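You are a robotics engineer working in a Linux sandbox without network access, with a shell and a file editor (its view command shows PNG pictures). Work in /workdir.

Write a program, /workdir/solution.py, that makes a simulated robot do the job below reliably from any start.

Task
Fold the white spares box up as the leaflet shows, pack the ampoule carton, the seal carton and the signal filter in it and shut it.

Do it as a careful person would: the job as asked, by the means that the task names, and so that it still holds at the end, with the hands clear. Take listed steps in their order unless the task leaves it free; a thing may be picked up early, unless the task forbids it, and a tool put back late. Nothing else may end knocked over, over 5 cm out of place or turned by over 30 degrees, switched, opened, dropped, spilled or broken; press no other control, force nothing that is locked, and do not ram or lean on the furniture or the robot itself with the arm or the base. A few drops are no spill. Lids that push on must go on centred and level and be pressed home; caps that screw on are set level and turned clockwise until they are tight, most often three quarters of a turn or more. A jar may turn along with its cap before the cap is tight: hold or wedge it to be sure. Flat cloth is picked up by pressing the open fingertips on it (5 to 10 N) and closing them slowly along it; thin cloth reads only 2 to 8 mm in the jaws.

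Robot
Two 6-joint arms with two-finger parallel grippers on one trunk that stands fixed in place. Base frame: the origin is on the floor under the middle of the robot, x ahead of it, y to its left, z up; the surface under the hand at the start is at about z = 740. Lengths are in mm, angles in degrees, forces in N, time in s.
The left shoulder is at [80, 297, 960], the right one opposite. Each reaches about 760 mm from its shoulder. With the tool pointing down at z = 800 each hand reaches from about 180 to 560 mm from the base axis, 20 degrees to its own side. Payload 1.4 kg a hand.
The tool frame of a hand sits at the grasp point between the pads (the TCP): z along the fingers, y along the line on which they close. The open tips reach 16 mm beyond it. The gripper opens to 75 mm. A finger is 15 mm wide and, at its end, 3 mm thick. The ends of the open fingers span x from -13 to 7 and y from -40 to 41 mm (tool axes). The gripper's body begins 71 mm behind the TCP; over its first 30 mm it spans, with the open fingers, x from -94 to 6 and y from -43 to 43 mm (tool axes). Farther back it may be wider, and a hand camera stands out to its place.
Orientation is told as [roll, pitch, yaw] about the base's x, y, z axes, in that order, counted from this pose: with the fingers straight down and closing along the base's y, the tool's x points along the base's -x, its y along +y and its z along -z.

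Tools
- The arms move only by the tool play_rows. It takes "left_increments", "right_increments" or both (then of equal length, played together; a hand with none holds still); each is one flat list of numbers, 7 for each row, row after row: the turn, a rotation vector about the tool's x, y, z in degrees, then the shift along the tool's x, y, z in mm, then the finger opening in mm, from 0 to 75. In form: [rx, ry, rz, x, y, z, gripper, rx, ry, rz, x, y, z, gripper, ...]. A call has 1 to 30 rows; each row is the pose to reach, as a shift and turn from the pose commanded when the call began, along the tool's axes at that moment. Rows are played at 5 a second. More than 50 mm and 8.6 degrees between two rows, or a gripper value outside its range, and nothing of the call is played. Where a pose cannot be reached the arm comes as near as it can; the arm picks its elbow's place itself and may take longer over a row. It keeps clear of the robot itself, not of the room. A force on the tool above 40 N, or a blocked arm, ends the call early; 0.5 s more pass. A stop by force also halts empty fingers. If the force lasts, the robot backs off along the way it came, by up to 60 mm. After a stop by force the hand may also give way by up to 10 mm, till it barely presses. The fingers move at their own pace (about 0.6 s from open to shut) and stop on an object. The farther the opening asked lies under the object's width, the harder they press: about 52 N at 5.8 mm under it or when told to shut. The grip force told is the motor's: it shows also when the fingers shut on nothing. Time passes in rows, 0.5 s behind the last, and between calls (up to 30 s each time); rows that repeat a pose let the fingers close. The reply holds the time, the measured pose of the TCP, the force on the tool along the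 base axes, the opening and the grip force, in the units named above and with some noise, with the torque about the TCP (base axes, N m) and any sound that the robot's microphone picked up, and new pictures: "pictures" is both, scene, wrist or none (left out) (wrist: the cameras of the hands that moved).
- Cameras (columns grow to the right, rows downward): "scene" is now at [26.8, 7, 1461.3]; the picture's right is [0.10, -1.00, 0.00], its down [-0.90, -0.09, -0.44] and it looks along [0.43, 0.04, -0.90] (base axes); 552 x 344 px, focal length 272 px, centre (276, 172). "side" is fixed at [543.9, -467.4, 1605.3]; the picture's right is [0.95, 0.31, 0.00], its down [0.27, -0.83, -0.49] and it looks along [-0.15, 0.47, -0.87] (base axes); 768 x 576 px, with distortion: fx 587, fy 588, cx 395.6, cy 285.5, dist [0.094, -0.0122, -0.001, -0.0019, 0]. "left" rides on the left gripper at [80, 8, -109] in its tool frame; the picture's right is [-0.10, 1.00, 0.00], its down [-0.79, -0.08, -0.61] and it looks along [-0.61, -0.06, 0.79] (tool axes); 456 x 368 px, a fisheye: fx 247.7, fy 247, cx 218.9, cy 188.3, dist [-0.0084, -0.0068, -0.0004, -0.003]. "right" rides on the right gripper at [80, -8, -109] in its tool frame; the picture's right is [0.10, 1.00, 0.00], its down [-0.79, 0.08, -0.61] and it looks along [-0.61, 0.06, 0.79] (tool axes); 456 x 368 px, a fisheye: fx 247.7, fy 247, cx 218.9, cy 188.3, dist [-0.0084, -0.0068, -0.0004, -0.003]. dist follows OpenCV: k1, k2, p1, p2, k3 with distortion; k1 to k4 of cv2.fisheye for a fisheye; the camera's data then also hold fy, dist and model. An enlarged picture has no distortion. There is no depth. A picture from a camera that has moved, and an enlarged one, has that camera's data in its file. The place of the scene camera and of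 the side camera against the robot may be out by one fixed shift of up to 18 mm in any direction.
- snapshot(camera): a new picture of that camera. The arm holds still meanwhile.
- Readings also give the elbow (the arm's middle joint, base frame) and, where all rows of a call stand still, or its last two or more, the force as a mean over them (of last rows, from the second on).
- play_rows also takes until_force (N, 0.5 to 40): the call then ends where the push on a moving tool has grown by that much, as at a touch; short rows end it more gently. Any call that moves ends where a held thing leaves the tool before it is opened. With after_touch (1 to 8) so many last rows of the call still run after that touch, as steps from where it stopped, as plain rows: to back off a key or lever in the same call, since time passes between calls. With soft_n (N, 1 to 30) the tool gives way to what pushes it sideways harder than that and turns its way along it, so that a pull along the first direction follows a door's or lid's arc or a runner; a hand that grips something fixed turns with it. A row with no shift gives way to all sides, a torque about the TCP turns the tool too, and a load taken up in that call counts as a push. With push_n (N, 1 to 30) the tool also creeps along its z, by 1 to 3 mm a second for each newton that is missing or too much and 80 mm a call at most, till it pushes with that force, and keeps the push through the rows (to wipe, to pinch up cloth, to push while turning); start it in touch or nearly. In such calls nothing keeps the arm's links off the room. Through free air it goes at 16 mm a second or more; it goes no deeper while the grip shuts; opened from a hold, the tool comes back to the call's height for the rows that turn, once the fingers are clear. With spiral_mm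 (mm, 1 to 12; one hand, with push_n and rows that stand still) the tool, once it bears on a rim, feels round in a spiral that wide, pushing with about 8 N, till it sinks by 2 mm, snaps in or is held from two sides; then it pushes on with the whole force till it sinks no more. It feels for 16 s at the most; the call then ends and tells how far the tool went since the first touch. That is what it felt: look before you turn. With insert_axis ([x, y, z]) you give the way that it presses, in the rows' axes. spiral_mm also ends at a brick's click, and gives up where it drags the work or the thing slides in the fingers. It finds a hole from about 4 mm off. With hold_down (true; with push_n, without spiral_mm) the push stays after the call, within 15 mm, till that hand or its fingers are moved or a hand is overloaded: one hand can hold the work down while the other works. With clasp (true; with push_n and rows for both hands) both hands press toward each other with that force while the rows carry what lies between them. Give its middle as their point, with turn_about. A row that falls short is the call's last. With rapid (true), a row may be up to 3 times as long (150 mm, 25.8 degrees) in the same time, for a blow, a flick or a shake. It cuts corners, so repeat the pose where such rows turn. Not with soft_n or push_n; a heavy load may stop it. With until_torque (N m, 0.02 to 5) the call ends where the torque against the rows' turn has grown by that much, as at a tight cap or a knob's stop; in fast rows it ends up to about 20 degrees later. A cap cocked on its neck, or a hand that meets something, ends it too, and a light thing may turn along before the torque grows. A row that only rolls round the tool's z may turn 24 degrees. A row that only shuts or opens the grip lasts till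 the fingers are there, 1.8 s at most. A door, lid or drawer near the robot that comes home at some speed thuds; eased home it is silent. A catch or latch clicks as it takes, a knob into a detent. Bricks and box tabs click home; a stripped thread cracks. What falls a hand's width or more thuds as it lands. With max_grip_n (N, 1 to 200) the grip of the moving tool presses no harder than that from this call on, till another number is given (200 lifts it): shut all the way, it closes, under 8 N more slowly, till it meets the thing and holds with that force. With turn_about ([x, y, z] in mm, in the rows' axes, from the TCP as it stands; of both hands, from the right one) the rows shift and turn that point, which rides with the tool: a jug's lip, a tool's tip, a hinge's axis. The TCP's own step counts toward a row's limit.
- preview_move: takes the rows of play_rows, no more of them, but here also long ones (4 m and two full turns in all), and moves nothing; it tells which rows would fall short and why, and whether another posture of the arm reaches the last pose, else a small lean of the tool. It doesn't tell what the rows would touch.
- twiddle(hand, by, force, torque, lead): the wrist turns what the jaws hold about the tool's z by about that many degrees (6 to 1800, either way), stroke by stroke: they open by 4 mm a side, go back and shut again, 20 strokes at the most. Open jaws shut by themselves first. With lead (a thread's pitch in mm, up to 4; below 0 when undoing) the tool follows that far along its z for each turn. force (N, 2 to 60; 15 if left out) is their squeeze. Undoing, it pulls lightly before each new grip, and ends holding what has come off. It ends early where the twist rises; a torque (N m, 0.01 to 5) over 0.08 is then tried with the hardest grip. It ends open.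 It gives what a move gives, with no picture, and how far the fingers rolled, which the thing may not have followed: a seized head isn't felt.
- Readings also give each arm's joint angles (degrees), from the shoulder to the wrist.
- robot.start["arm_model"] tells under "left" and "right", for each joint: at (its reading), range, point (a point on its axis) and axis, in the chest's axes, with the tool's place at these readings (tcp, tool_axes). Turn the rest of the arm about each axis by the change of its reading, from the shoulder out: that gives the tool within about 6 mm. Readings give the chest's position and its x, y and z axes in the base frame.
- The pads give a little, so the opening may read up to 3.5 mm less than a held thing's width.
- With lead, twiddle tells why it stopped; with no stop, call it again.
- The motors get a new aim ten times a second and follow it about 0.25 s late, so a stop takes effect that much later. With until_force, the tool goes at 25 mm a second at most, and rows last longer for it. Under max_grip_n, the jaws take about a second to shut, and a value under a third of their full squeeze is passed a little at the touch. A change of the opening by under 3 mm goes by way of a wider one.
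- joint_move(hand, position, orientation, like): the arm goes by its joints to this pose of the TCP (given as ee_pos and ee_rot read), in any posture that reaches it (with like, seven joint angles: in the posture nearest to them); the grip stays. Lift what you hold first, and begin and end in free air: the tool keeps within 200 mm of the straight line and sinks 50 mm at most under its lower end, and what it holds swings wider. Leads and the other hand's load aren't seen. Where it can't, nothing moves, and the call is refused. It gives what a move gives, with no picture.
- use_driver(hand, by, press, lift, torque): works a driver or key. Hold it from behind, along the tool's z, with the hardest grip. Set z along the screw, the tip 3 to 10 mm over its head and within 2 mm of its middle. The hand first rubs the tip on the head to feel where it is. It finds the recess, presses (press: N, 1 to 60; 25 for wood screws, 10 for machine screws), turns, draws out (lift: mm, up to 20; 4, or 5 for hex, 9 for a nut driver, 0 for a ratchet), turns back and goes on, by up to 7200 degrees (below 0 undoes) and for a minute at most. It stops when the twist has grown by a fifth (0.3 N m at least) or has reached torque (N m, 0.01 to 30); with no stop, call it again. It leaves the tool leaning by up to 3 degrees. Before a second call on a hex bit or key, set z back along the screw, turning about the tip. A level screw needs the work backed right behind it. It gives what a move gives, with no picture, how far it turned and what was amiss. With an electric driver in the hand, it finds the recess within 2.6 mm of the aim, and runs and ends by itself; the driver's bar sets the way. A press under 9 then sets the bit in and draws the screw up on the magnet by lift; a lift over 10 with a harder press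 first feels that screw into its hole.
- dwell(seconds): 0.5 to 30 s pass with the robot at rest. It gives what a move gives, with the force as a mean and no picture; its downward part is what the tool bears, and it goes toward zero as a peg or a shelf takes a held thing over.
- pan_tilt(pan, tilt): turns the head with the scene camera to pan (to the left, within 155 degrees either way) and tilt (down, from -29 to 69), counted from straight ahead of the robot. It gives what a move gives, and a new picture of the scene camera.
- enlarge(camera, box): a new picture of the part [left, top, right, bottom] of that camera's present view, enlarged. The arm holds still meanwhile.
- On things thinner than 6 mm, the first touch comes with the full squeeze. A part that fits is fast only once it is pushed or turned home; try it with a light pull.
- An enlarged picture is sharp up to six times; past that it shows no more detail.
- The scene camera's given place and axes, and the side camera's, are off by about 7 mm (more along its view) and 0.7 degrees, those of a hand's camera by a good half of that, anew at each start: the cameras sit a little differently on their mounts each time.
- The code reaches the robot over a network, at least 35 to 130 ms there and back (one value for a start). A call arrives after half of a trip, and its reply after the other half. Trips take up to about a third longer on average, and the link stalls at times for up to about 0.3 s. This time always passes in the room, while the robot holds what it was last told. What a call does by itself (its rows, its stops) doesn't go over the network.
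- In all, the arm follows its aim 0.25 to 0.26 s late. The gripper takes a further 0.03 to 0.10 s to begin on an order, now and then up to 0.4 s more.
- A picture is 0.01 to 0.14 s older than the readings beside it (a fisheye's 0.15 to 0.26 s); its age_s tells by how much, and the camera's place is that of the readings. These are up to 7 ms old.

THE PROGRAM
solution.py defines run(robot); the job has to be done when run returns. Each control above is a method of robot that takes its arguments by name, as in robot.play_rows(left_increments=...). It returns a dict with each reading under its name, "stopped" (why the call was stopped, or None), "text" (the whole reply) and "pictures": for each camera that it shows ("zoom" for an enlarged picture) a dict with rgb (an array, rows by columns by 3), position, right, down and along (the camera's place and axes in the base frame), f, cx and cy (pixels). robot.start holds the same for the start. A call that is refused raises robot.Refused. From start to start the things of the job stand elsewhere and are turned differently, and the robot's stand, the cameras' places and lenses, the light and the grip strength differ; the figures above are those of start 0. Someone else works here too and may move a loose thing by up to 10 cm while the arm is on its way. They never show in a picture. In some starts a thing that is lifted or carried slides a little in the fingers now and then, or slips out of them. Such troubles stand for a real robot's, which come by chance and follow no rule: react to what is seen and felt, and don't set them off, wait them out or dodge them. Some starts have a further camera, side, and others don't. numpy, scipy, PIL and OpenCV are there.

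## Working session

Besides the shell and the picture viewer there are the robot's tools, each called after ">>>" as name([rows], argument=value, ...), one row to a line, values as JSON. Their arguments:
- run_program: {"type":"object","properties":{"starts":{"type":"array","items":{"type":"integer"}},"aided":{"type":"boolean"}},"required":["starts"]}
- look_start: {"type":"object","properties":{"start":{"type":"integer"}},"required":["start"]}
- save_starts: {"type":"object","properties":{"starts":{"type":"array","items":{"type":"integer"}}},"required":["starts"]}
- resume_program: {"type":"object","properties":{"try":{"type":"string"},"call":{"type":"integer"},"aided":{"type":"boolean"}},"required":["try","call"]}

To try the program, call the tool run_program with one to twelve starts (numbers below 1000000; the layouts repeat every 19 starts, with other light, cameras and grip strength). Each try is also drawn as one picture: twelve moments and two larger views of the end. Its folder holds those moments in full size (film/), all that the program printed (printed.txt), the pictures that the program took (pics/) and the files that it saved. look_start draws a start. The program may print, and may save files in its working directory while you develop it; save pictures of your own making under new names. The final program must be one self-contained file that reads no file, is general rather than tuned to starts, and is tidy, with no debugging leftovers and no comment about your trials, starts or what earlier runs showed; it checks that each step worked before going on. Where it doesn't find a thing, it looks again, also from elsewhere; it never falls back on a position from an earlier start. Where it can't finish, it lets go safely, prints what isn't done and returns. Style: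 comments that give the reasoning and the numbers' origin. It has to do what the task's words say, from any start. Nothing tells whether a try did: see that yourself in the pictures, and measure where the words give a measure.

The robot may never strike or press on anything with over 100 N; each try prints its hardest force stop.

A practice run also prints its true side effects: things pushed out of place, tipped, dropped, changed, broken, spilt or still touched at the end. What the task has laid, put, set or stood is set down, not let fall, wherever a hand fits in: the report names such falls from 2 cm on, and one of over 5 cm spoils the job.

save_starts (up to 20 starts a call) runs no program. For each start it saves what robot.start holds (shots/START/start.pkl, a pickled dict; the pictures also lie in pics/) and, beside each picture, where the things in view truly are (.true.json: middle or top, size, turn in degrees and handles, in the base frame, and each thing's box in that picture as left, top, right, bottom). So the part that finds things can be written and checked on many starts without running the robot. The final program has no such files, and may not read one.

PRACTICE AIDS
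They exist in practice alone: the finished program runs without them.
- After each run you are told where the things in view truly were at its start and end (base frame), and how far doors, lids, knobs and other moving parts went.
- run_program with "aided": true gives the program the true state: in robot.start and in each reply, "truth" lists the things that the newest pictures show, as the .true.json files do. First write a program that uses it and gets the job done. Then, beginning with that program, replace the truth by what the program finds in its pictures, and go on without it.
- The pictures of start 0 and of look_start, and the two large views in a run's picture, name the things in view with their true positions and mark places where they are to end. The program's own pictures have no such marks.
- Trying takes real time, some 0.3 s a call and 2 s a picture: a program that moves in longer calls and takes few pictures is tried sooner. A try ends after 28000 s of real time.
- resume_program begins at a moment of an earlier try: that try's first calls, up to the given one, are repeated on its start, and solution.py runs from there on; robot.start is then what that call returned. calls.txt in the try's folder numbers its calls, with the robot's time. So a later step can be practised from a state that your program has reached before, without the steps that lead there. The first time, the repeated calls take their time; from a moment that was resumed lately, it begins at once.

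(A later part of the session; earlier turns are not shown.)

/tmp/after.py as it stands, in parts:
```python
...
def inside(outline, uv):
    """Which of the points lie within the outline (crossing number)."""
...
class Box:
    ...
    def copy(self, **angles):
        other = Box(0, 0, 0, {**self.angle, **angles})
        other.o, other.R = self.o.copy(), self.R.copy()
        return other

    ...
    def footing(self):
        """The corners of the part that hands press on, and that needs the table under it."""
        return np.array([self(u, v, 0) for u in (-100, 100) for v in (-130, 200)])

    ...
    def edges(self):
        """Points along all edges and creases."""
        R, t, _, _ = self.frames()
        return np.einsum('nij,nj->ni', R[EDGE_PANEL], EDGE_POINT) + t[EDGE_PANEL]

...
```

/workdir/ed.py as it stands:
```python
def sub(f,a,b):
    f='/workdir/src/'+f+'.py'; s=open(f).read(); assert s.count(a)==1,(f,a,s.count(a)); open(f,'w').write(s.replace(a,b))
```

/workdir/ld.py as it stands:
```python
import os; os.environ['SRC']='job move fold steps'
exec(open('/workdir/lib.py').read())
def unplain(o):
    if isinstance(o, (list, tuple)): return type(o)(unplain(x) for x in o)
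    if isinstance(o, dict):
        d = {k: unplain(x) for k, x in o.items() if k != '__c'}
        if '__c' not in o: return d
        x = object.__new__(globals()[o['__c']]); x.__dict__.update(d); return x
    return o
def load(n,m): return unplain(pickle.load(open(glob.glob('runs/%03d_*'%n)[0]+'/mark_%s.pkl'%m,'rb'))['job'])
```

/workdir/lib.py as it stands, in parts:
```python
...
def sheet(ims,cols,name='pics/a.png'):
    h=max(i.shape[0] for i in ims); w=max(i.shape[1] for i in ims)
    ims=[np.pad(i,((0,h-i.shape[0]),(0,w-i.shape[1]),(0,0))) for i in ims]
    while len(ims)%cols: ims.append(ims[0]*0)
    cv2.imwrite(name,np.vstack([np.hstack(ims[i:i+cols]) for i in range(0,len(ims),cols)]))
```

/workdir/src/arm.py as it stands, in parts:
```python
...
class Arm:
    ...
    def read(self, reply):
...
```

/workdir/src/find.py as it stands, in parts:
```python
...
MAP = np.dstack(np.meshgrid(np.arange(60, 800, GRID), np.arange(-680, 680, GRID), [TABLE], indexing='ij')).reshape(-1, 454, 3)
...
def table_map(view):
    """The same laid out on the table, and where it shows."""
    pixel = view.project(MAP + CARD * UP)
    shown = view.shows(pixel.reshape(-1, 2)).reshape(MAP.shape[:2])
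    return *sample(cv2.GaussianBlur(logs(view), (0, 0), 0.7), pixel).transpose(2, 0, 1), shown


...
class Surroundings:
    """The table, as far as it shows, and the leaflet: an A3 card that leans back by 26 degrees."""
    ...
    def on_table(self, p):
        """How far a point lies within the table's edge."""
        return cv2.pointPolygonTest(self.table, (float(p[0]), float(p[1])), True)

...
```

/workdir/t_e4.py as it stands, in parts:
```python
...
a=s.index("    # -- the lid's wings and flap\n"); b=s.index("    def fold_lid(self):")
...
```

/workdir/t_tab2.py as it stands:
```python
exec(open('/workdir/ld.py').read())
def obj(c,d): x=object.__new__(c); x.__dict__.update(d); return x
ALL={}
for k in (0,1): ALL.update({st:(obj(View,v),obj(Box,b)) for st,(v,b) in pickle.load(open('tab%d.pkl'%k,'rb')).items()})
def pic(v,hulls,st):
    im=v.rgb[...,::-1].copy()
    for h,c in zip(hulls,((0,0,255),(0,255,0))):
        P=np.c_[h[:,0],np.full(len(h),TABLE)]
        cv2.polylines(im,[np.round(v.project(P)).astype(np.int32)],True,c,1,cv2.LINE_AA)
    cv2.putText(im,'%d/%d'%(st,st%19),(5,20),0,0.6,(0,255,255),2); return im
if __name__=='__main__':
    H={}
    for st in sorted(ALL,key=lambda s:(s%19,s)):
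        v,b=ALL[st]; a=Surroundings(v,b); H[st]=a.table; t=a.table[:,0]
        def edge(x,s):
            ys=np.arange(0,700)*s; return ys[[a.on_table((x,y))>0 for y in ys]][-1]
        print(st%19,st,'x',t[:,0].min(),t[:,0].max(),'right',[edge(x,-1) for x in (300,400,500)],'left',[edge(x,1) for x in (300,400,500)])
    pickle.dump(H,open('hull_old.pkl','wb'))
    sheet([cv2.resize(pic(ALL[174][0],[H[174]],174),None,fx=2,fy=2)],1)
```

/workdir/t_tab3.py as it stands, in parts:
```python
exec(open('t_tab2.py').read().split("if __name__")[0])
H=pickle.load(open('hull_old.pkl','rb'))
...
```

View /workdir/pics/a.png

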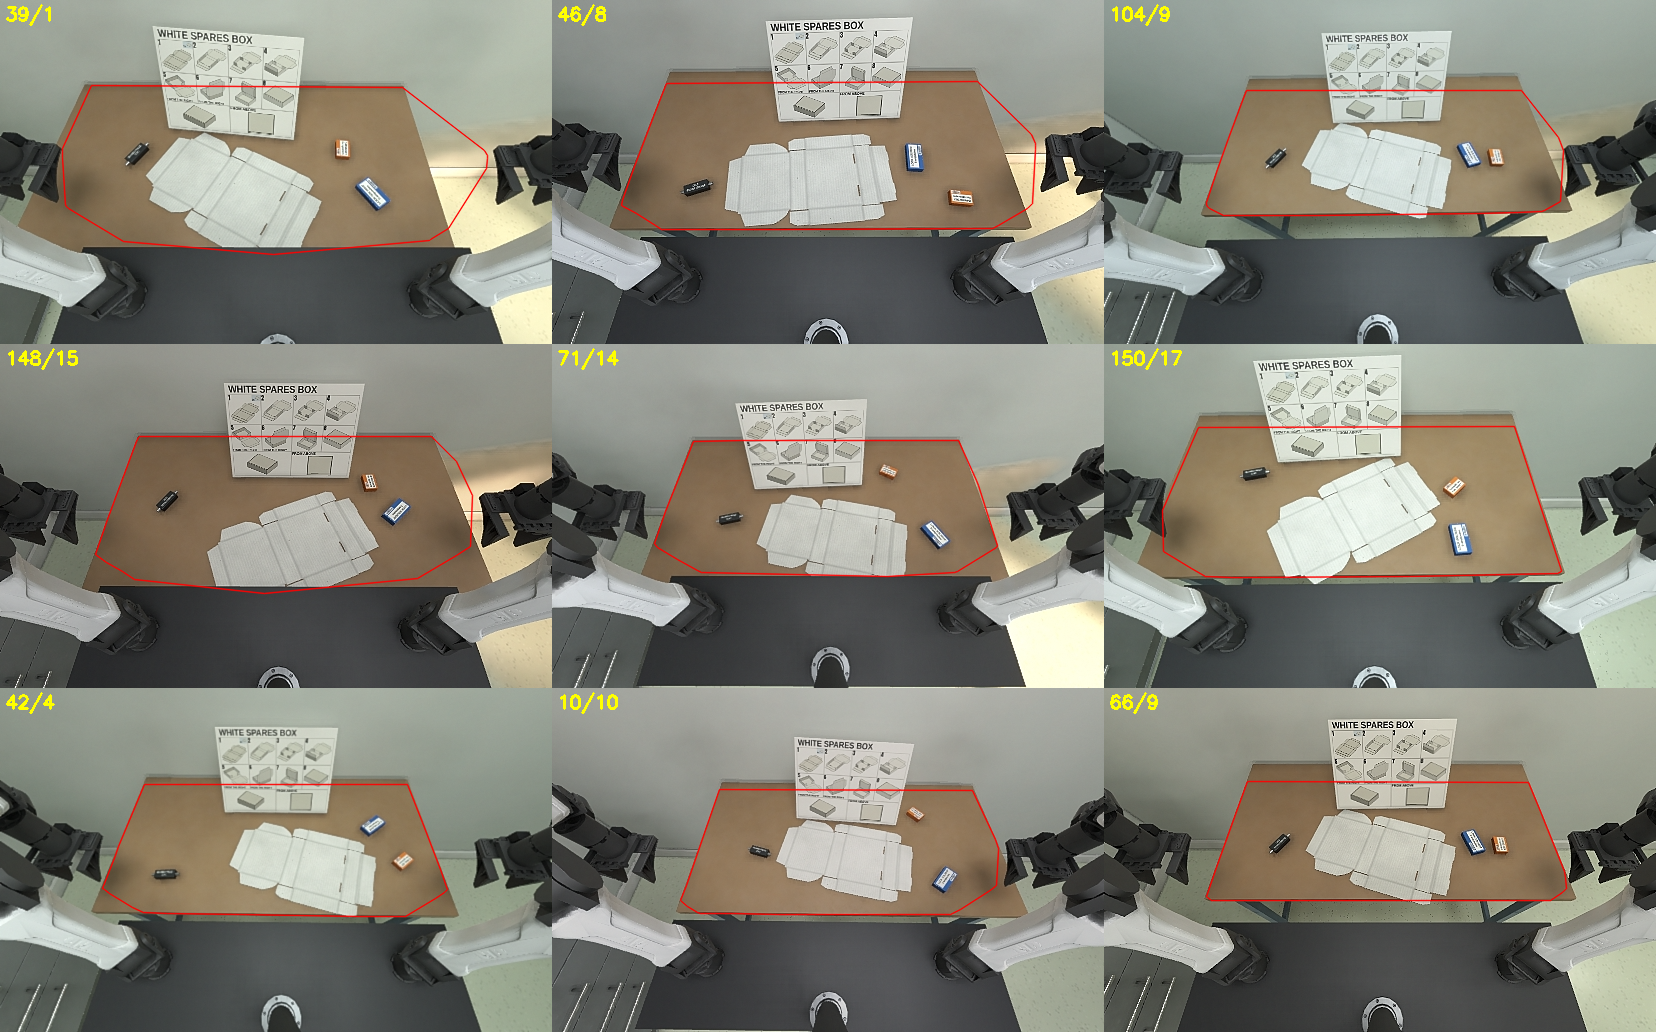

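```bash
cd /workdir; cp -r src old/src_079; cat > t_tab4.py <<'E'
exec(open('t_tab2.py').read().split("if __name__")[0])
for st in sorted(ALL,key=lambda s:(s%19,s)):
    view,box=ALL[st]
    bright, blue, green, shown = table_map(view)
    covered = inside(cv2.convexHull(box.edges()[:, :2].astype(np.float32))[:, 0], MAP[..., :2].reshape(-1, 2)).reshape(shown.shape)
    brown = shown & (blue < np.median(blue[covered & shown]) - 0.2) & (green < np.median(green[covered & shown]) - 0.09)
    brown = cv2.morphologyEx(brown.astype(np.uint8), cv2.MORPH_OPEN, np.ones((7, 7), np.uint8)).astype(bool)
    labels = cv2.connectedComponents((brown | covered).astype(np.uint8))[1]
    top=brown & (labels == labels[covered][0]); out=[]; ok=top.copy()
    for side in (-1,1):
        reach=np.where(top,side*MAP[...,1],-np.inf).max(1)
        seen_=(shown&(side*MAP[...,1]>reach[:,None])&(side*MAP[...,1]<reach[:,None]+13)).sum(1)==4
        r=reach[seen_]; out.append('%3d %s'%(len(r),np.percentile(r,[10,30,50,90]).astype(int) if len(r) else ''))
        if len(r)>30: ok&=side*MAP[...,1]<np.percentile(r,30)+5
    m=np.median(bright[ok]); off=top&~ok
    print(st%19,st,*out,'wood %.2f'%(np.percentile(bright[ok],99.5)-m),'off %d'%off.sum(),(np.percentile(bright[off],[5,50])-m) if off.sum()>200 else '')
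E
python3 t_tab4.py
```

```text
0 19 170 [560 563 563 566] 141 [610 613 613 613] wood 0.16 off 0 
0 57 168 [572 575 578 581] 150 [601 601 604 604] wood 0.18 off 30 
0 76 163 [566 569 569 569] 144 [607 610 610 613] wood 0.16 off 0 
0 95 167 [557 560 560 563] 139 [619 619 619 619] wood 0.15 off 0 
0 133 166 [569 569 572 572] 150 [610 613 613 616] wood 0.19 off 15 
0 171 164 [563 566 566 569] 139 [616 616 616 619] wood 0.19 off 0 
1 20 179 [467 467 470 470]   7 [-273 -108  -80  600] wood 0.12 off 17 
1 39 154 [479 479 479 482]   0  wood 0.18 off 1076 [0.49 0.57]
1 58 183 [467 470 473 476]   0  wood 0.14 off 44 
1 134 180 [476 476 476 479]   5 [-234  -91  -89  554] wood 0.16 off 0 
2 2 159 [518 518 518 518] 107 [658 661 661 661] wood 0.19 off 0 
2 21 158 [515 515 518 518] 103 [661 664 664 664] wood 0.16 off 0 
2 40 154 [524 524 527 527] 101 [505 652 652 655] wood 0.19 off 0 
2 59 150 [527 527 527 527]  96 [655 655 655 655] wood 0.21 off 0 
2 78 154 [524 524 524 527] 102 [655 655 655 655] wood 0.20 off 0 
2 116 154 [524 524 524 524] 104 [652 652 655 655] wood 0.18 off 0 
2 135 150 [524 524 527 527] 100 [649 649 652 655] wood 0.20 off 24 
2 154 161 [524 527 527 530] 101 [652 655 655 655] wood 0.19 off 0 
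2 173 162 [506 509 509 512]   7 [511 511 511 661] wood 0.21 off 0 
2 192 156 [512 512 515 515]  86 [650 664 667 667] wood 0.21 off 0 
3 3 169 [470 470 470 470]   1 [-128 -128 -128 -128] wood 0.20 off 0 
3 41 163 [470 470 470 473]   0  wood 0.18 off 0 
3 60 165 [461 461 461 461]   0  wood 0.18 off 0 
3 79 166 [464 464 467 467]   0  wood 0.16 off 0 
3 117 165 [476 476 476 476]   0  wood 0.20 off 0 
3 136 160 [473 473 476 479]   1 [-113 -113 -113 -113] wood 0.15 off 36 
3 174 112 [479 479 479 635]   8 [-257  -76  214  542] wood 0.31 off 3191 [0.48 0.6 ]
4 23 171 [563 566 566 569] 147 [613 616 619 619] wood 0.13 off 6 
4 42 165 [581 584 584 587] 160 [592 592 592 592] wood 0.20 off 0 
4 61 170 [566 569 569 572] 158 [610 610 613 613] wood 0.18 off 8 
4 99 169 [575 575 575 578] 152 [607 607 610 613] wood 0.19 off 49 
4 137 174 [563 563 566 566] 151 [613 616 616 622] wood 0.14 off 30 
5 24 161 [563 563 563 566] 135 [613 616 616 616] wood 0.17 off 0 
5 62 163 [554 554 557 557] 130 [619 622 622 622] wood 0.20 off 0 
5 100 168 [572 572 575 575] 151 [607 607 607 610] wood 0.14 off 14 
5 157 169 [566 566 569 569] 148 [613 613 616 616] wood 0.15 off 17 
6 25 169 [566 569 572 575] 152 [610 610 610 613] wood 0.14 off 61 
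6 63 175 [551 554 554 554] 134 [625 625 628 628] wood 0.16 off 8 
6 101 168 [569 572 572 572] 147 [610 613 613 613] wood 0.15 off 0 
6 158 167 [563 563 566 566] 146 [613 613 613 613] wood 0.16 off 10 
7 26 185 [455 455 455 455]   2 [-80 -80 -80 -80] wood 0.17 off 0 
7 45 184 [464 464 467 467]   0  wood 0.16 off 0 
7 64 179 [470 473 473 476]   3 [-117 -115 -113  467] wood 0.17 off 0 
7 102 185 [476 476 476 479]   4 [-310 -141  266  660] wood 0.20 off 0 
7 159 180 [479 479 479 482]  23 [652 655 655 661] wood 0.17 off 0 
8 27 170 [560 560 560 560] 147 [616 619 619 622] wood 0.17 off 0 
8 46  95 [566 566 566 591] 148 [616 619 619 622] wood 0.23 off 1683 [0.23 0.58]
8 65 172 [554 554 557 557] 133 [628 628 628 631] wood 0.11 off 0 
8 103 168 [563 566 566 566] 144 [616 619 619 624] wood 0.18 off 15 
8 160 167 [572 575 578 581] 159 [607 607 607 607] wood 0.15 off 63 
9 28 141 [614 617 617 617] 172 [559 559 562 562] wood 0.20 off 0 
9 47 135 [632 635 635 635] 171 [547 550 550 550] wood 0.17 off 0 
9 66 137 [629 629 629 632] 170 [550 553 553 556] wood 0.17 off 0 
9 104 107 [608 608 608 614] 171 [565 568 568 574] wood 0.15 off 676 [0.12 0.3 ]
9 161 133 [629 629 632 632] 170 [553 553 553 553] wood 0.18 off 0 
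10 10   0  179 [499 499 502 502] wood 0.15 off 20 
10 29   1 [251 251 251 251] 179 [505 508 508 511] wood 0.14 off 0 
10 67   0  183 [499 499 499 499] wood 0.18 off 0 
10 86   4 [369 625 668 668] 176 [511 514 514 515] wood 0.17 off 0 
10 105   0  182 [502 502 502 502] wood 0.14 off 0 
10 162   0  178 [511 511 511 514] wood 0.16 off 0 
11 30 135 [611 611 614 617] 170 [571 571 571 571] wood 0.16 off 26 
11 68 136 [620 623 623 623] 171 [553 553 556 556] wood 0.19 off 0 
11 87 152 [596 599 599 599] 168 [577 580 580 580] wood 0.17 off 0 
11 106 137 [611 614 614 617] 172 [568 568 568 568] wood 0.19 off 0 
11 144 140 [611 614 614 617] 173 [565 565 565 565] wood 0.16 off 0 
12 31 167 [563 566 566 569] 149 [613 613 613 613] wood 0.16 off 0 
12 69 171 [557 560 563 566] 141 [619 619 619 619] wood 0.17 off 41 
12 145 172 [560 563 563 563] 141 [616 616 616 619] wood 0.15 off 0 
13 13 179 [521 524 524 524] 113 [655 658 658 658] wood 0.14 off 0 
13 51 175 [521 521 521 521] 109 [655 655 655 655] wood 0.15 off 0 
13 70 180 [512 512 512 512]  62 [667 667 667 667] wood 0.18 off 0 
13 146 176 [512 512 515 515]  99 [667 667 667 667] wood 0.17 off 9 
14 33 163 [563 566 566 566] 133 [616 616 616 616] wood 0.19 off 0 
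14 71 166 [575 578 578 584] 154 [604 607 607 607] wood 0.22 off 48 
14 147 169 [563 563 566 569] 159 [613 613 613 616] wood 0.18 off 44 
15 15 136 [611 611 611 611] 166 [568 571 571 571] wood 0.16 off 0 
15 53 131 [617 617 617 620] 166 [562 565 565 568] wood 0.17 off 0 
15 72 135 [626 626 626 626] 171 [553 556 556 556] wood 0.20 off 0 
15 148  59 [623 626 626 629] 166 [559 559 562 562] wood 0.24 off 1076 [0.25 0.44]
16 16 124 [626 629 629 632] 170 [556 559 559 559] wood 0.23 off 0 
16 54 160 [604 607 608 611] 166 [574 574 574 577] wood 0.16 off 9 
16 73 119 [632 632 632 635] 160 [550 550 550 550] wood 0.14 off 0 
16 111 129 [617 620 620 620] 167 [559 562 562 565] wood 0.16 off 0 
16 168 160 [599 602 605 608] 164 [580 580 580 580] wood 0.20 off 30 
17 17 180 [506 506 506 506]   1 [295 295 295 295] wood 0.19 off 0 
17 55 181 [500 500 500 500]   2 [ 44 114 184 323] wood 0.18 off 0 
17 74 179 [512 515 515 515]   2 [ 33  97 161 289] wood 0.13 off 0 
17 93 184 [494 494 494 494]   0  wood 0.15 off 0 
17 150 185 [497 497 497 497]   1 [409 409 409 409] wood 0.14 off 0 
18 37 101 [653 653 653 653] 173 [523 526 526 529] wood 0.17 off 0 
18 75 115 [650 650 650 650] 175 [532 532 535 535] wood 0.17 off 7 
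18 151 123 [367 650 650 650] 176 [532 532 532 532] wood 0.21 off 0 
```

```bash
cd /workdir; python3 - <<'E'
from ed import sub
sub('find', """        _, blue, green, shown = table_map(view)
        covered = inside(""", """        bright, blue, green, shown = table_map(view)
        covered = inside(""")
sub('find', """        # The wood is redder than the card in any light; wall, floor and leaflet are not.
""", """        # The wood is redder than the card in any light; the leaflet is not, nor are wall and floor in the shade.
""")
sub('find', """        # The robot's platform may hide the near edge, but there is table under the blank's middle part.
        self.table = cv2.convexHull(np.r_[MAP[brown & (labels == labels[covered][0])], box.footing()][:, :2].astype(np.float32))
""", """        top = brown & (labels == labels[covered][0])
        # A wall in the sun can be as red. But it is mostly far brighter (the wood varies by 0.2), and the table's ends
        # are straight: they lie where most rows of the map end that have 12 mm in view beyond their end.
        top &= bright < np.median(bright[top]) + 0.4
        for out in (-MAP[..., 1], MAP[..., 1]):
            ends = np.where(top, out, -np.inf).max(1, keepdims=True)
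            ends = ends[(shown & (out > ends) & (out < ends + 13)).sum(1) == 4]
            if len(ends) > 40:
                top &= out < np.percentile(ends, 30) + 5
        # The robot's platform may hide the near edge, but there is table under the blank's middle part.
        self.table = cv2.convexHull(np.r_[MAP[top], box.footing()][:, :2].astype(np.float32))
""")
E
cat > t_tab5.py <<'E'
exec(open('t_tab2.py').read().split("if __name__")[0])
H=pickle.load(open('hull_old.pkl','rb')); N={}
for st in sorted(ALL,key=lambda s:(s%19,s)):
    v,b=ALL[st]; a=Surroundings(v,b); N[st]=a.table
    loss=max(-a.on_table(p) for p in H[st][:,0]); t=a.table[:,0]
    if loss>6: print(st%19,st,'loss %.0f'%loss,'y',t[:,1].min(),t[:,1].max())
sheet([pic(ALL[s][0],[H[s],N[s]],s) for s in (174,39,46,104,148,71)],3)
E
python3 t_tab5.py
```

```text
1 39 loss 198 y -482.0 679.0
3 174 loss 198 y -482.0 679.0
8 46 loss 111 y -569.0 622.0
9 104 loss 63 y -611.0 571.0
14 71 loss 9 y -581.0 607.0
15 148 loss 54 y -626.0 562.0
```

View /workdir/pics/a.png

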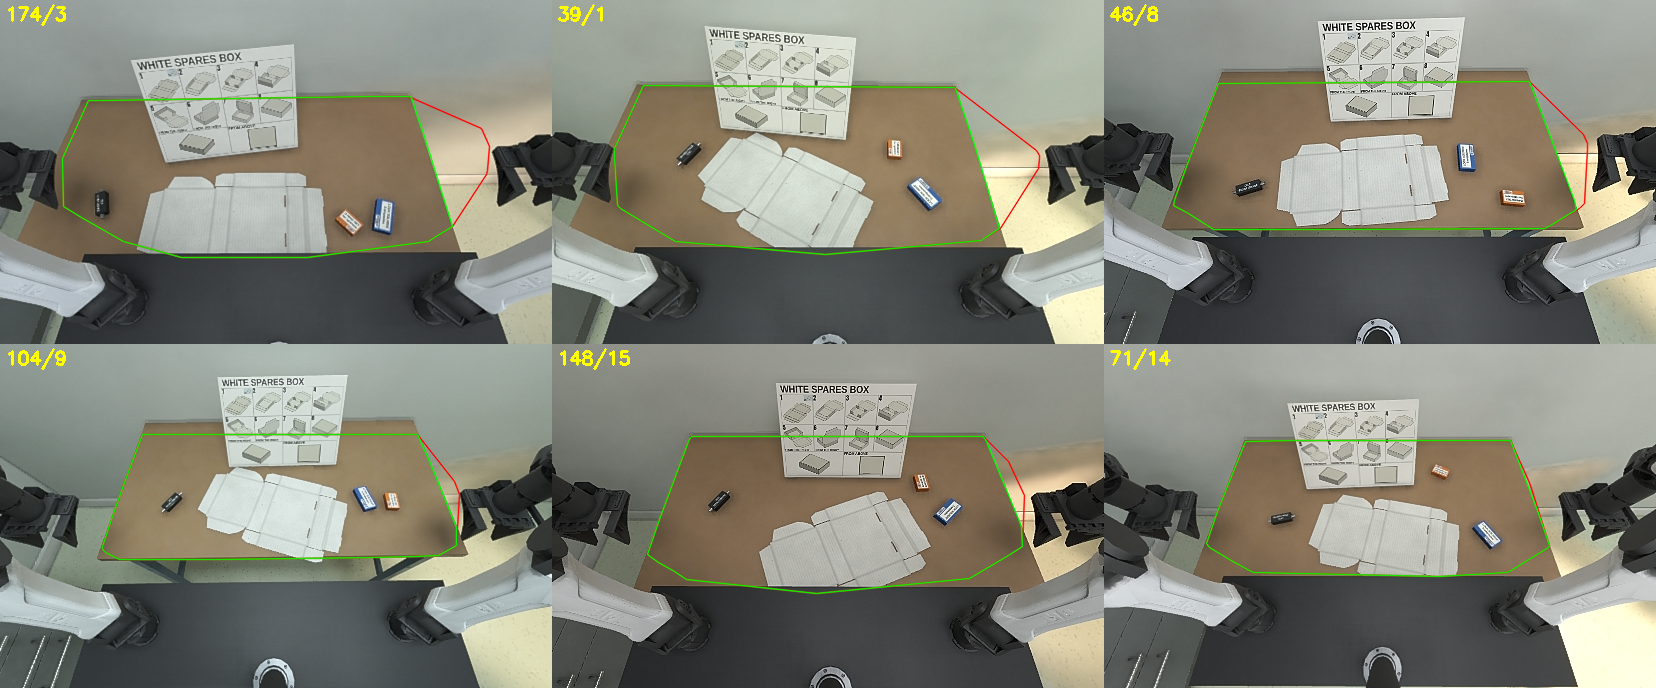

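```bash
cd /workdir; ./fin; python3 unused.py solution.py; diff old/clean_079.py solution.py; python3 -c "import solution"; awk 'length>140' solution.py | wc -l; cp solution.py old/clean_080.py; md5sum solution.py
```

```text
2240 lines
def run 2227
140
923c923
<         _, blue, green, shown = table_map(view)
---
>         bright, blue, green, shown = table_map(view)
925c925
<         # The wood is redder than the card in any light; wall, floor and leaflet are not.
---
>         # The wood is redder than the card in any light; the leaflet is not, nor are wall and floor in the shade.
928a929,937
>         top = brown & (labels == labels[covered][0])
>         # A wall in the sun can be as red. But it is mostly far brighter (the wood varies by 0.2), and the table's ends
>         # are straight: they lie where most rows of the map end that have 12 mm in view beyond their end.
>         top &= bright < np.median(bright[top]) + 0.4
>         for out in (-MAP[..., 1], MAP[..., 1]):
>             ends = np.where(top, out, -np.inf).max(1, keepdims=True)
>             ends = ends[(shown & (out > ends) & (out < ends + 13)).sum(1) == 4]
>             if len(ends) > 40:
>                 top &= out < np.percentile(ends, 30) + 5
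930c939
<         self.table = cv2.convexHull(np.r_[MAP[brown & (labels == labels[covered][0])], box.footing()][:, :2].astype(np.float32))
---
>         self.table = cv2.convexHull(np.r_[MAP[top], box.footing()][:, :2].astype(np.float32))
0
ed2bfc73555bdb371737939e765e5604  solution.py
```

>>> run_program(starts=[174,193,210,197,207,203,200,208,205,204,201,194])

```text
start 174: the program ran to its end; ended at 1417 s after 738 calls; force stops 1, the hardest at 40 N; side effects: none; picture: runs/080_start174/film.png
truly, at the start (base frame, mm): white spares box middle [276.0, 56.0, 741.0], turned 0.0 degrees; ampoule carton middle [282.0, -290.0, 750.0], turned 163.0 degrees; white spares box inside top [276.0, 58.0, 743.0], turned 0.0 degrees; seal carton middle [264.0, -193.0, 750.0], turned -138.0 degrees; signal filter middle [325.0, 508.0, 750.0], turned 18.0 degrees; white spares box right back ear middle [402.0, 161.0, 741.0], turned to 0.0 degrees (shut 90.0, open 0.0); white spares box back wall middle [276.0, 162.0, 741.0], turned to -0.0 degrees (shut 90.0, open 0.0); white spares box right lid wing middle [393.0, 265.0, 741.0], turned to 0.0 degrees (shut 90.0, open 0.0); white spares box lid middle [277.0, 262.0, 741.0], turned to 0.0 degrees (shut 90.0, open 0.0); white spares box right side middle [402.0, 55.0, 741.0], turned to 0.0 degrees (shut 90.0, open 0.0); white spares box inner wall middle [275.0, -104.0, 741.0], turned to -0.0 degrees (shut 90.0, open 0.0); white spares box wall top middle [275.0, -77.0, 741.0], turned to -0.0 degrees (shut 90.0, open 0.0); white spares box front wall middle [275.0, -50.0, 741.0], turned to -0.0 degrees (shut 90.0, open 0.0); white spares box lid flap middle [278.0, 358.0, 741.0], turned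 to 0.0 degrees (shut 90.0, open 0.0); leaflet middle [585.0, 157.0, 873.0], turned -83.0 degrees; white spares box left lid wing middle [162.0, 266.0, 741.0], turned to 0.0 degrees (shut 90.0, open 0.0)
truly, at the end (base frame, mm): white spares box middle [388.0, -66.0, 741.0], turned 7.0 degrees; ampoule carton middle [413.0, -89.0, 753.0], turned -174.0 degrees; white spares box inside top [388.0, -64.0, 743.0], turned 7.0 degrees; seal carton middle [407.0, -28.0, 753.0], turned -174.0 degrees; signal filter middle [331.0, -71.0, 753.0], turned 96.0 degrees; white spares box left front ear middle [325.0, -152.0, 766.0], turned to 89.6 degrees (shut 90.0, open 0.0); white spares box wall top middle [397.0, -144.0, 790.0], turned to 80.4 degrees (shut 90.0, open 0.0); white spares box front wall middle [398.0, -147.0, 766.0], turned to 89.5 degrees (shut 90.0, open 0.0); white spares box inner wall middle [397.0, -140.0, 767.0], turned to 98.7 degrees (shut 90.0, open 0.0); white spares box lid flap middle [396.0, -136.0, 767.0], turned to 86.7 degrees (shut 90.0, open 0.0)
truly, parts that move: white spares box right back ear turns from 90 (shut) to 0 (open) degrees: 0 at the start, -13.6 to 157.4 on the way, 93.8 at the end; white spares box back wall turns from 90 (shut) to 0 (open) degrees: -0 at the start, -1.4 to 91.2 on the way, 88 at the end; white spares box right lid wing turns from 90 (shut) to 0 (open) degrees: 0 at the start, 0 to 154.6 on the way, 92.4 at the end; white spares box lid turns from 90 (shut) to 0 (open) degrees: 0 at the start, -1.5 to 93.1 on the way, 93.1 at the end; white spares box right side turns from 90 (shut) to 0 (open) degrees: 0 at the start, 0 to 142.4 on the way, 89.4 at the end; white spares box inner wall turns from 90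 (shut) to 0 (open) degrees: -0 at the start, -0.1 to 107.6 on the way, 98.7 at the end; white spares box wall top turns from 90 (shut) to 0 (open) degrees: -0 at the start, -0.1 to 97.7 on the way, 80.4 at the end; white spares box front wall turns from 90 (shut) to 0 (open) degrees: -0 at the start, -4.8 to 91.2 on the way, 89.5 at the end
The box is folded, packed and shut.

start 193: the program ran to its end; ended at 1391 s after 730 calls; force stops 1, the hardest at 40 N; side effects: none; picture: runs/080_start193/film.png
truly, at the start (base frame, mm): white spares box middle [276.0, 56.0, 741.0], turned 0.0 degrees; ampoule carton middle [282.0, -290.0, 750.0], turned 163.0 degrees; white spares box inside top [276.0, 58.0, 743.0], turned 0.0 degrees; seal carton middle [264.0, -193.0, 750.0], turned -138.0 degrees; signal filter middle [325.0, 508.0, 750.0], turned 18.0 degrees; white spares box lid middle [277.0, 262.0, 741.0], turned to 0.0 degrees (shut 90.0, open 0.0); white spares box right lid wing middle [393.0, 265.0, 741.0], turned to 0.0 degrees (shut 90.0, open 0.0); white spares box back wall middle [276.0, 162.0, 741.0], turned to -0.0 degrees (shut 90.0, open 0.0); white spares box right back ear middle [402.0, 161.0, 741.0], turned to 0.0 degrees (shut 90.0, open 0.0); white spares box lid flap middle [278.0, 358.0, 741.0], turned to 0.0 degrees (shut 90.0, open 0.0); white spares box inner wall middle [275.0, -104.0, 741.0], turned to -0.0 degrees (shut 90.0, open 0.0); white spares box wall top middle [275.0, -77.0, 741.0], turned to -0.0 degrees (shut 90.0, open 0.0); white spares box front wall middle [275.0, -50.0, 741.0], turned to -0.0 degrees (shut 90.0, open 0.0); white spares box left lid wing middle [162.0, 266.0, 741.0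], turned to 0.0 degrees (shut 90.0, open 0.0); white spares box right front ear middle [401.0, -52.0, 741.0], turned to -0.0 degrees (shut 90.0, open 0.0); white spares box left back ear middle [151.0, 162.0, 741.0], turned to 0.0 degrees (shut 90.0, open 0.0)
truly, at the end (base frame, mm): white spares box middle [364.0, -69.0, 741.0], turned 0.0 degrees; ampoule carton middle [388.0, -92.0, 753.0], turned 179.0 degrees; white spares box inside top [364.0, -67.0, 743.0], turned 0.0 degrees; seal carton middle [387.0, -31.0, 753.0], turned -180.0 degrees; signal filter middle [307.0, -65.0, 753.0], turned -88.0 degrees; white spares box left front ear middle [292.0, -147.0, 766.0], turned to 89.6 degrees (shut 90.0, open 0.0); white spares box wall top middle [364.0, -147.0, 790.0], turned to 80.0 degrees (shut 90.0, open 0.0); white spares box front wall middle [364.0, -150.0, 766.0], turned to 89.5 degrees (shut 90.0, open 0.0); white spares box inner wall middle [364.0, -143.0, 767.0], turned to 99.0 degrees (shut 90.0, open 0.0); white spares box lid flap middle [364.0, -139.0, 766.0], turned to 86.0 degrees (shut 90.0, open 0.0); white spares box right front ear middle [437.0, -147.0, 766.0], turned to 89.6 degrees (shut 90.0, open 0.0)
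truly, parts that move: white spares box lid turns from 90 (shut) to 0 (open) degrees: 0 at the start, -1.5 to 93.8 on the way, 93.8 at the end; white spares box right lid wing turns from 90 (shut) to 0 (open) degrees: 0 at the start, 0 to 155.8 on the way, 92.9 at the end; white spares box back wall turns from 90 (shut) to 0 (open) degrees: -0 at the start, -0.9 to 91.3 on the way, 87.8 at the end; white spares box right back ear turns from 90 (shut) to 0 (open) degrees: 0 at the start, -26.8 to 157.7 on the way, 92.2 at the end; white spares box lid flap turns from 90 (shut) to 0 (open) degrees: 0 at the start, -14.3 to 128.4 on the way, 86 at the end; white spares box inner wall turns from 90 (shut) to 0 (open) degrees: -0 at the start, -0 to 108.5 on the way, 99 at the end; white spares box wall top turns from 90 (shut) to 0 (open) degrees: -0 at the start, -0.3 to 98.2 on the way, 80 at the end; white spares box front wall turns from 90 (shut) to 0 (open) degrees: -0 at the start, -7.2 to 90.7 on the way, 89.5 at the end
The box is folded, packed and shut.

start 210: the program ran to its end; ended at 1479 s after 758 calls; force stops 1, the hardest at 40 N; side effects: none; picture: runs/080_start210/film.png
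truly, at the start (base frame, mm): white spares box middle [321.0, 76.0, 741.0], turned -28.0 degrees; ampoule carton middle [341.0, -278.0, 750.0], turned 35.0 degrees; white spares box inside top [322.0, 78.0, 743.0], turned -28.0 degrees; seal carton middle [494.0, -209.0, 750.0], turned 174.0 degrees; signal filter middle [476.0, 439.0, 750.0], turned -31.0 degrees; white spares box back wall middle [371.0, 169.0, 741.0], turned to -0.0 degrees (shut 90.0, open 0.0); white spares box right front ear middle [381.0, -78.0, 741.0], turned to -0.0 degrees (shut 90.0, open 0.0); white spares box inner wall middle [246.0, -65.0, 741.0], turned to 0.0 degrees (shut 90.0, open 0.0); white spares box wall top middle [259.0, -41.0, 741.0], turned to -0.0 degrees (shut 90.0, open 0.0); white spares box front wall middle [272.0, -17.0, 741.0], turned to -0.0 degrees (shut 90.0, open 0.0); white spares box lid middle [419.0, 258.0, 741.0], turned to 0.0 degrees (shut 90.0, open 0.0); white spares box left back ear middle [261.0, 228.0, 741.0], turned to 0.0 degrees (shut 90.0, open 0.0); white spares box right back ear middle [482.0, 110.0, 741.0], turned to 0.0 degrees (shut 90.0, open 0.0); white spares box left side middle [211.0, 136.0, 741.0], turned to 0.0 degrees (shut 90.0, open 0.0); white spares box right side middle [432.0, 17.0, 741.0], turned to 0.0 degrees (shut 90.0, open 0.0); white spares box left lid wing middle [318.0, 315.0, 741.0], turned to 0.0 degrees (shut 90.0, open 0.0)
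truly, at the end (base frame, mm): white spares box middle [370.0, -46.0, 741.0], turned -1.0 degrees; ampoule carton middle [392.0, -75.0, 753.0], turned -1.0 degrees; white spares box inside top [370.0, -45.0, 743.0], turned -1.0 degrees; signal filter middle [312.0, -44.0, 753.0], turned -91.0 degrees; white spares box left front ear middle [297.0, -124.0, 766.0], turned to 89.6 degrees (shut 90.0, open 0.0); white spares box wall top middle [369.0, -125.0, 790.0], turned to 80.7 degrees (shut 90.0, open 0.0); white spares box front wall middle [369.0, -128.0, 766.0], turned to 89.5 degrees (shut 90.0, open 0.0); white spares box inner wall middle [369.0, -121.0, 767.0], turned to 98.3 degrees (shut 90.0, open 0.0); white spares box lid flap middle [369.0, -117.0, 765.0], turned to 85.7 degrees (shut 90.0, open 0.0)
truly, parts that move: white spares box back wall turns from 90 (shut) to 0 (open) degrees: -0 at the start, -2.5 to 91.2 on the way, 87.6 at the end; white spares box right front ear turns from 90 (shut) to 0 (open) degrees: -0 at the start, -26.4 to 157.2 on the way, 89.6 at the end; white spares box inner wall turns from 90 (shut) to 0 (open) degrees: 0 at the start, -0.1 to 106.8 on the way, 98.3 at the end; white spares box wall top turns from 90 (shut) to 0 (open) degrees: -0 at the start, -0.2 to 97.9 on the way, 80.7 at the end; white spares box front wall turns from 90 (shut) to 0 (open) degrees: -0 at the start, -4.2 to 90.6 on the way, 89.5 at the end; white spares box lid turns from 90 (shut) to 0 (open) degrees: 0 at the start, -0.6 to 94.1 on the way, 94.1 at the end; white spares box left back ear turns from 90 (shut) to 0 (open) degrees: 0 at the start, -22 to 157.6 on the way, 90.2 at the end; white spares box right back ear turns from 90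 (shut) to 0 (open) degrees: 0 at the start, -26.8 to 157.6 on the way, 90.5 at the end
The box is folded, packed and shut.

start 197: the program ran to its end; ended at 1438 s after 707 calls; force stops 0; side effects: none; picture: runs/080_start197/film.png
truly, at the start (base frame, mm): white spares box middle [303.0, 63.0, 741.0], turned 8.0 degrees; ampoule carton middle [378.0, -218.0, 750.0], turned -76.0 degrees; white spares box inside top [302.0, 65.0, 743.0], turned 8.0 degrees; seal carton middle [467.0, -191.0, 750.0], turned -87.0 degrees; signal filter middle [418.0, 437.0, 750.0], turned 7.0 degrees; white spares box back wall middle [288.0, 168.0, 741.0], turned to -0.0 degrees (shut 90.0, open 0.0); white spares box right back ear middle [413.0, 185.0, 741.0], turned to 0.0 degrees (shut 90.0, open 0.0); white spares box lid middle [274.0, 268.0, 741.0], turned to 0.0 degrees (shut 90.0, open 0.0); white spares box right lid wing middle [388.0, 287.0, 741.0], turned to 0.0 degrees (shut 90.0, open 0.0); white spares box right side middle [427.0, 81.0, 741.0], turned to 0.0 degrees (shut 90.0, open 0.0); white spares box wall top middle [321.0, -69.0, 741.0], turned to -0.0 degrees (shut 90.0, open 0.0); white spares box inner wall middle [325.0, -95.0, 741.0], turned to -0.0 degrees (shut 90.0, open 0.0); white spares box front wall middle [317.0, -41.0, 741.0], turned to -0.0 degrees (shut 90.0, open 0.0); white spares box lid flap middle [261.0, 363.0, 741.0], turned to 0.0 degrees (shut 90.0, open 0.0); white spares box left front ear middle [193.0, -60.0, 741.0], turned to -0.0 degrees (shut 90.0, open 0.0); white spares box left lid wing middle [160.0, 255.0, 741.0], turned to 0.0 degrees (shut 90.0, open 0.0)
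truly, at the end (base frame, mm): white spares box middle [376.0, -59.0, 741.0], turned 2.0 degrees; ampoule carton middle [399.0, -85.0, 753.0], turned 2.0 degrees; white spares box inside top [375.0, -57.0, 743.0], turned 2.0 degrees; seal carton middle [397.0, -24.0, 753.0], turned 2.0 degrees; signal filter middle [320.0, -60.0, 753.0], turned -88.0 degrees; white spares box left front ear middle [306.0, -140.0, 766.0], turned to 89.6 degrees (shut 90.0, open 0.0); white spares box wall top middle [378.0, -137.0, 790.0], turned to 80.2 degrees (shut 90.0, open 0.0); white spares box front wall middle [378.0, -141.0, 766.0], turned to 89.5 degrees (shut 90.0, open 0.0); white spares box inner wall middle [378.0, -133.0, 767.0], turned to 98.8 degrees (shut 90.0, open 0.0); white spares box lid flap middle [378.0, -129.0, 766.0], turned to 86.0 degrees (shut 90.0, open 0.0)
truly, parts that move: white spares box back wall turns from 90 (shut) to 0 (open) degrees: -0 at the start, -1.4 to 91.2 on the way, 87.5 at the end; white spares box right back ear turns from 90 (shut) to 0 (open) degrees: 0 at the start, -14.5 to 157.3 on the way, 89.7 at the end; white spares box lid turns from 90 (shut) to 0 (open) degrees: 0 at the start, -1 to 93.8 on the way, 93.8 at the end; white spares box right lid wing turns from 90 (shut) to 0 (open) degrees: 0 at the start, 0 to 155.3 on the way, 92 at the end; white spares box right side turns from 90 (shut) to 0 (open) degrees: 0 at the start, 0 to 142.9 on the way, 89.4 at the end; white spares box wall top turns from 90 (shut) to 0 (open) degrees: -0 at the start, -0.2 to 98.3 on the way, 80.2 at the end; white spares box inner wall turns from 90 (shut) to 0 (open) degrees: -0 at the start, -0 to 105 on the way, 98.8 at the end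; white spares box front wall turns from 90 (shut) to 0 (open) degrees: -0 at the start, -5.1 to 90.9 on the way, 89.5 at the end
The box is folded, packed and shut.

start 207: the program ran to its end; ended at 1284 s after 659 calls; force stops 0; side effects: none; picture: runs/080_start207/film.png
truly, at the start (base frame, mm): white spares box middle [435.0, 0.0, 741.0], turned 29.0 degrees; ampoule carton middle [316.0, -247.0, 750.0], turned 4.0 degrees; white spares box inside top [434.0, 2.0, 743.0], turned 29.0 degrees; seal carton middle [496.0, -255.0, 750.0], turned 134.0 degrees; signal filter middle [554.0, 396.0, 750.0], turned -78.0 degrees; white spares box left front ear middle [377.0, -154.0, 741.0], turned to -0.0 degrees (shut 90.0, open 0.0); white spares box lid middle [336.0, 181.0, 741.0], turned to 0.0 degrees (shut 90.0, open 0.0); white spares box back wall middle [384.0, 93.0, 741.0], turned to -0.0 degrees (shut 90.0, open 0.0); white spares box left lid wing middle [233.0, 128.0, 741.0], turned to 0.0 degrees (shut 90.0, open 0.0); white spares box left back ear middle [274.0, 32.0, 741.0], turned to 0.0 degrees (shut 90.0, open 0.0); white spares box left side middle [325.0, -60.0, 741.0], turned to 0.0 degrees (shut 90.0, open 0.0); white spares box lid flap middle [289.0, 265.0, 741.0], turned to 0.0 degrees (shut 90.0, open 0.0); white spares box right lid wing middle [435.0, 239.0, 741.0], turned to 0.0 degrees (shut 90.0, open 0.0); white spares box wall top middle [499.0, -116.0, 741.0], turned to -0.0 degrees (shut 90.0, open 0.0); white spares box front wall middle [486.0, -92.0, 741.0], turned to -0.0 degrees (shut 90.0, open 0.0); white spares box inner wall middle [512.0, -140.0, 741.0], turned to -0.0 degrees (shut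 90.0, open 0.0)
truly, at the end (base frame, mm): white spares box middle [364.0, -74.0, 741.0], turned 1.0 degrees; ampoule carton middle [387.0, -100.0, 753.0], turned 1.0 degrees; white spares box inside top [364.0, -73.0, 743.0], turned 1.0 degrees; seal carton middle [387.0, -40.0, 753.0], turned -179.0 degrees; signal filter middle [310.0, -70.0, 753.0], turned -90.0 degrees; white spares box left front ear middle [293.0, -154.0, 765.0], turned to 89.6 degrees (shut 90.0, open 0.0); white spares box wall top middle [365.0, -153.0, 790.0], turned to 81.1 degrees (shut 90.0, open 0.0); white spares box front wall middle [365.0, -156.0, 766.0], turned to 89.5 degrees (shut 90.0, open 0.0); white spares box inner wall middle [365.0, -149.0, 767.0], turned to 98.0 degrees (shut 90.0, open 0.0); white spares box lid flap middle [365.0, -145.0, 763.0], turned to 84.8 degrees (shut 90.0, open 0.0)
truly, parts that move: white spares box left front ear turns from 90 (shut) to 0 (open) degrees: -0 at the start, -23.4 to 157.1 on the way, 89.6 at the end; white spares box lid turns from 90 (shut) to 0 (open) degrees: 0 at the start, -0.5 to 94.9 on the way, 94.9 at the end; white spares box back wall turns from 90 (shut) to 0 (open) degrees: -0 at the start, -0.5 to 91 on the way, 87.5 at the end; white spares box left lid wing turns from 90 (shut) to 0 (open) degrees: 0 at the start, 0 to 154.8 on the way, 92.3 at the end; white spares box left back ear turns from 90 (shut) to 0 (open) degrees: 0 at the start, -23.7 to 157.8 on the way, 89.4 at the end; white spares box left side turns from 90 (shut) to 0 (open) degrees: 0 at the start, 0 to 146.2 on the way, 90.1 at the end; white spares box lid flap turns from 90 (shut) to 0 (open) degrees: 0 at the start, -14.8 to 125.6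 on the way, 84.8 at the end; white spares box right lid wing turns from 90 (shut) to 0 (open) degrees: 0 at the start, 0 to 155.8 on the way, 92.6 at the end
The box is folded, packed and shut.

start 203: the program ran to its end; ended at 1414 s after 730 calls; force stops 0; side effects: none; picture: runs/080_start203/film.png
truly, at the start (base frame, mm): white spares box middle [441.0, 20.0, 741.0], turned 15.0 degrees; ampoule carton middle [335.0, -294.0, 750.0], turned -99.0 degrees; white spares box inside top [441.0, 22.0, 743.0], turned 15.0 degrees; seal carton middle [606.0, -199.0, 750.0], turned -99.0 degrees; signal filter middle [473.0, 406.0, 750.0], turned 112.0 degrees; white spares box left front ear middle [348.0, -116.0, 741.0], turned to -0.0 degrees (shut 90.0, open 0.0); white spares box left side middle [320.0, -13.0, 741.0], turned to 0.0 degrees (shut 90.0, open 0.0); white spares box front wall middle [469.0, -82.0, 741.0], turned to -0.0 degrees (shut 90.0, open 0.0); white spares box wall top middle [476.0, -109.0, 741.0], turned to -0.0 degrees (shut 90.0, open 0.0); white spares box inner wall middle [483.0, -135.0, 741.0], turned to -0.0 degrees (shut 90.0, open 0.0); white spares box left back ear middle [293.0, 89.0, 741.0], turned to 0.0 degrees (shut 90.0, open 0.0); white spares box left lid wing middle [276.0, 192.0, 741.0], turned to 0.0 degrees (shut 90.0, open 0.0); white spares box back wall middle [414.0, 122.0, 741.0], turned to -0.0 degrees (shut 90.0, open 0.0); white spares box lid middle [388.0, 219.0, 741.0], turned to 0.0 degrees (shut 90.0, open 0.0); white spares box right front ear middle [590.0, -51.0, 741.0], turned to -0.0 degrees (shut 90.0, open 0.0); white spares box lid flap middle [363.0, 312.0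, 741.0], turned to 0.0 degrees (shut 90.0, open 0.0)
truly, at the end (base frame, mm): white spares box middle [360.0, -66.0, 741.0], turned 1.0 degrees; ampoule carton middle [384.0, -92.0, 753.0], turned 2.0 degrees; white spares box inside top [360.0, -64.0, 743.0], turned 1.0 degrees; seal carton middle [385.0, -30.0, 753.0], turned 0.0 degrees; signal filter middle [304.0, -63.0, 753.0], turned 92.0 degrees; white spares box left front ear middle [290.0, -146.0, 765.0], turned to 89.6 degrees (shut 90.0, open 0.0); white spares box wall top middle [362.0, -144.0, 790.0], turned to 80.3 degrees (shut 90.0, open 0.0); white spares box front wall middle [362.0, -148.0, 766.0], turned to 89.5 degrees (shut 90.0, open 0.0); white spares box inner wall middle [362.0, -141.0, 767.0], turned to 98.7 degrees (shut 90.0, open 0.0); white spares box lid flap middle [362.0, -136.0, 763.0], turned to 84.8 degrees (shut 90.0, open 0.0)
truly, parts that move: white spares box left front ear turns from 90 (shut) to 0 (open) degrees: -0 at the start, -24.6 to 157.9 on the way, 89.6 at the end; white spares box left side turns from 90 (shut) to 0 (open) degrees: 0 at the start, 0 to 146.7 on the way, 90.1 at the end; white spares box front wall turns from 90 (shut) to 0 (open) degrees: -0 at the start, -6.4 to 90.7 on the way, 89.5 at the end; white spares box wall top turns from 90 (shut) to 0 (open) degrees: -0 at the start, -0.2 to 98.2 on the way, 80.3 at the end; white spares box inner wall turns from 90 (shut) to 0 (open) degrees: -0 at the start, -0 to 113.2 on the way, 98.7 at the end; white spares box left back ear turns from 90 (shut) to 0 (open) degrees: 0 at the start, -25 to 158.6 on the way, 89.8 at the end; white spares box left lid wing turns from 90 (shut) to 0 (open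) degrees: 0 at the start, -0.4 to 156.6 on the way, 91.2 at the end; white spares box back wall turns from 90 (shut) to 0 (open) degrees: -0 at the start, -1.6 to 91.1 on the way, 87.6 at the end
The box is folded, packed and shut.

start 200: the program ran to its end; ended at 1445 s after 753 calls; force stops 1, the hardest at 40 N; side effects: none; picture: runs/080_start200/film.png
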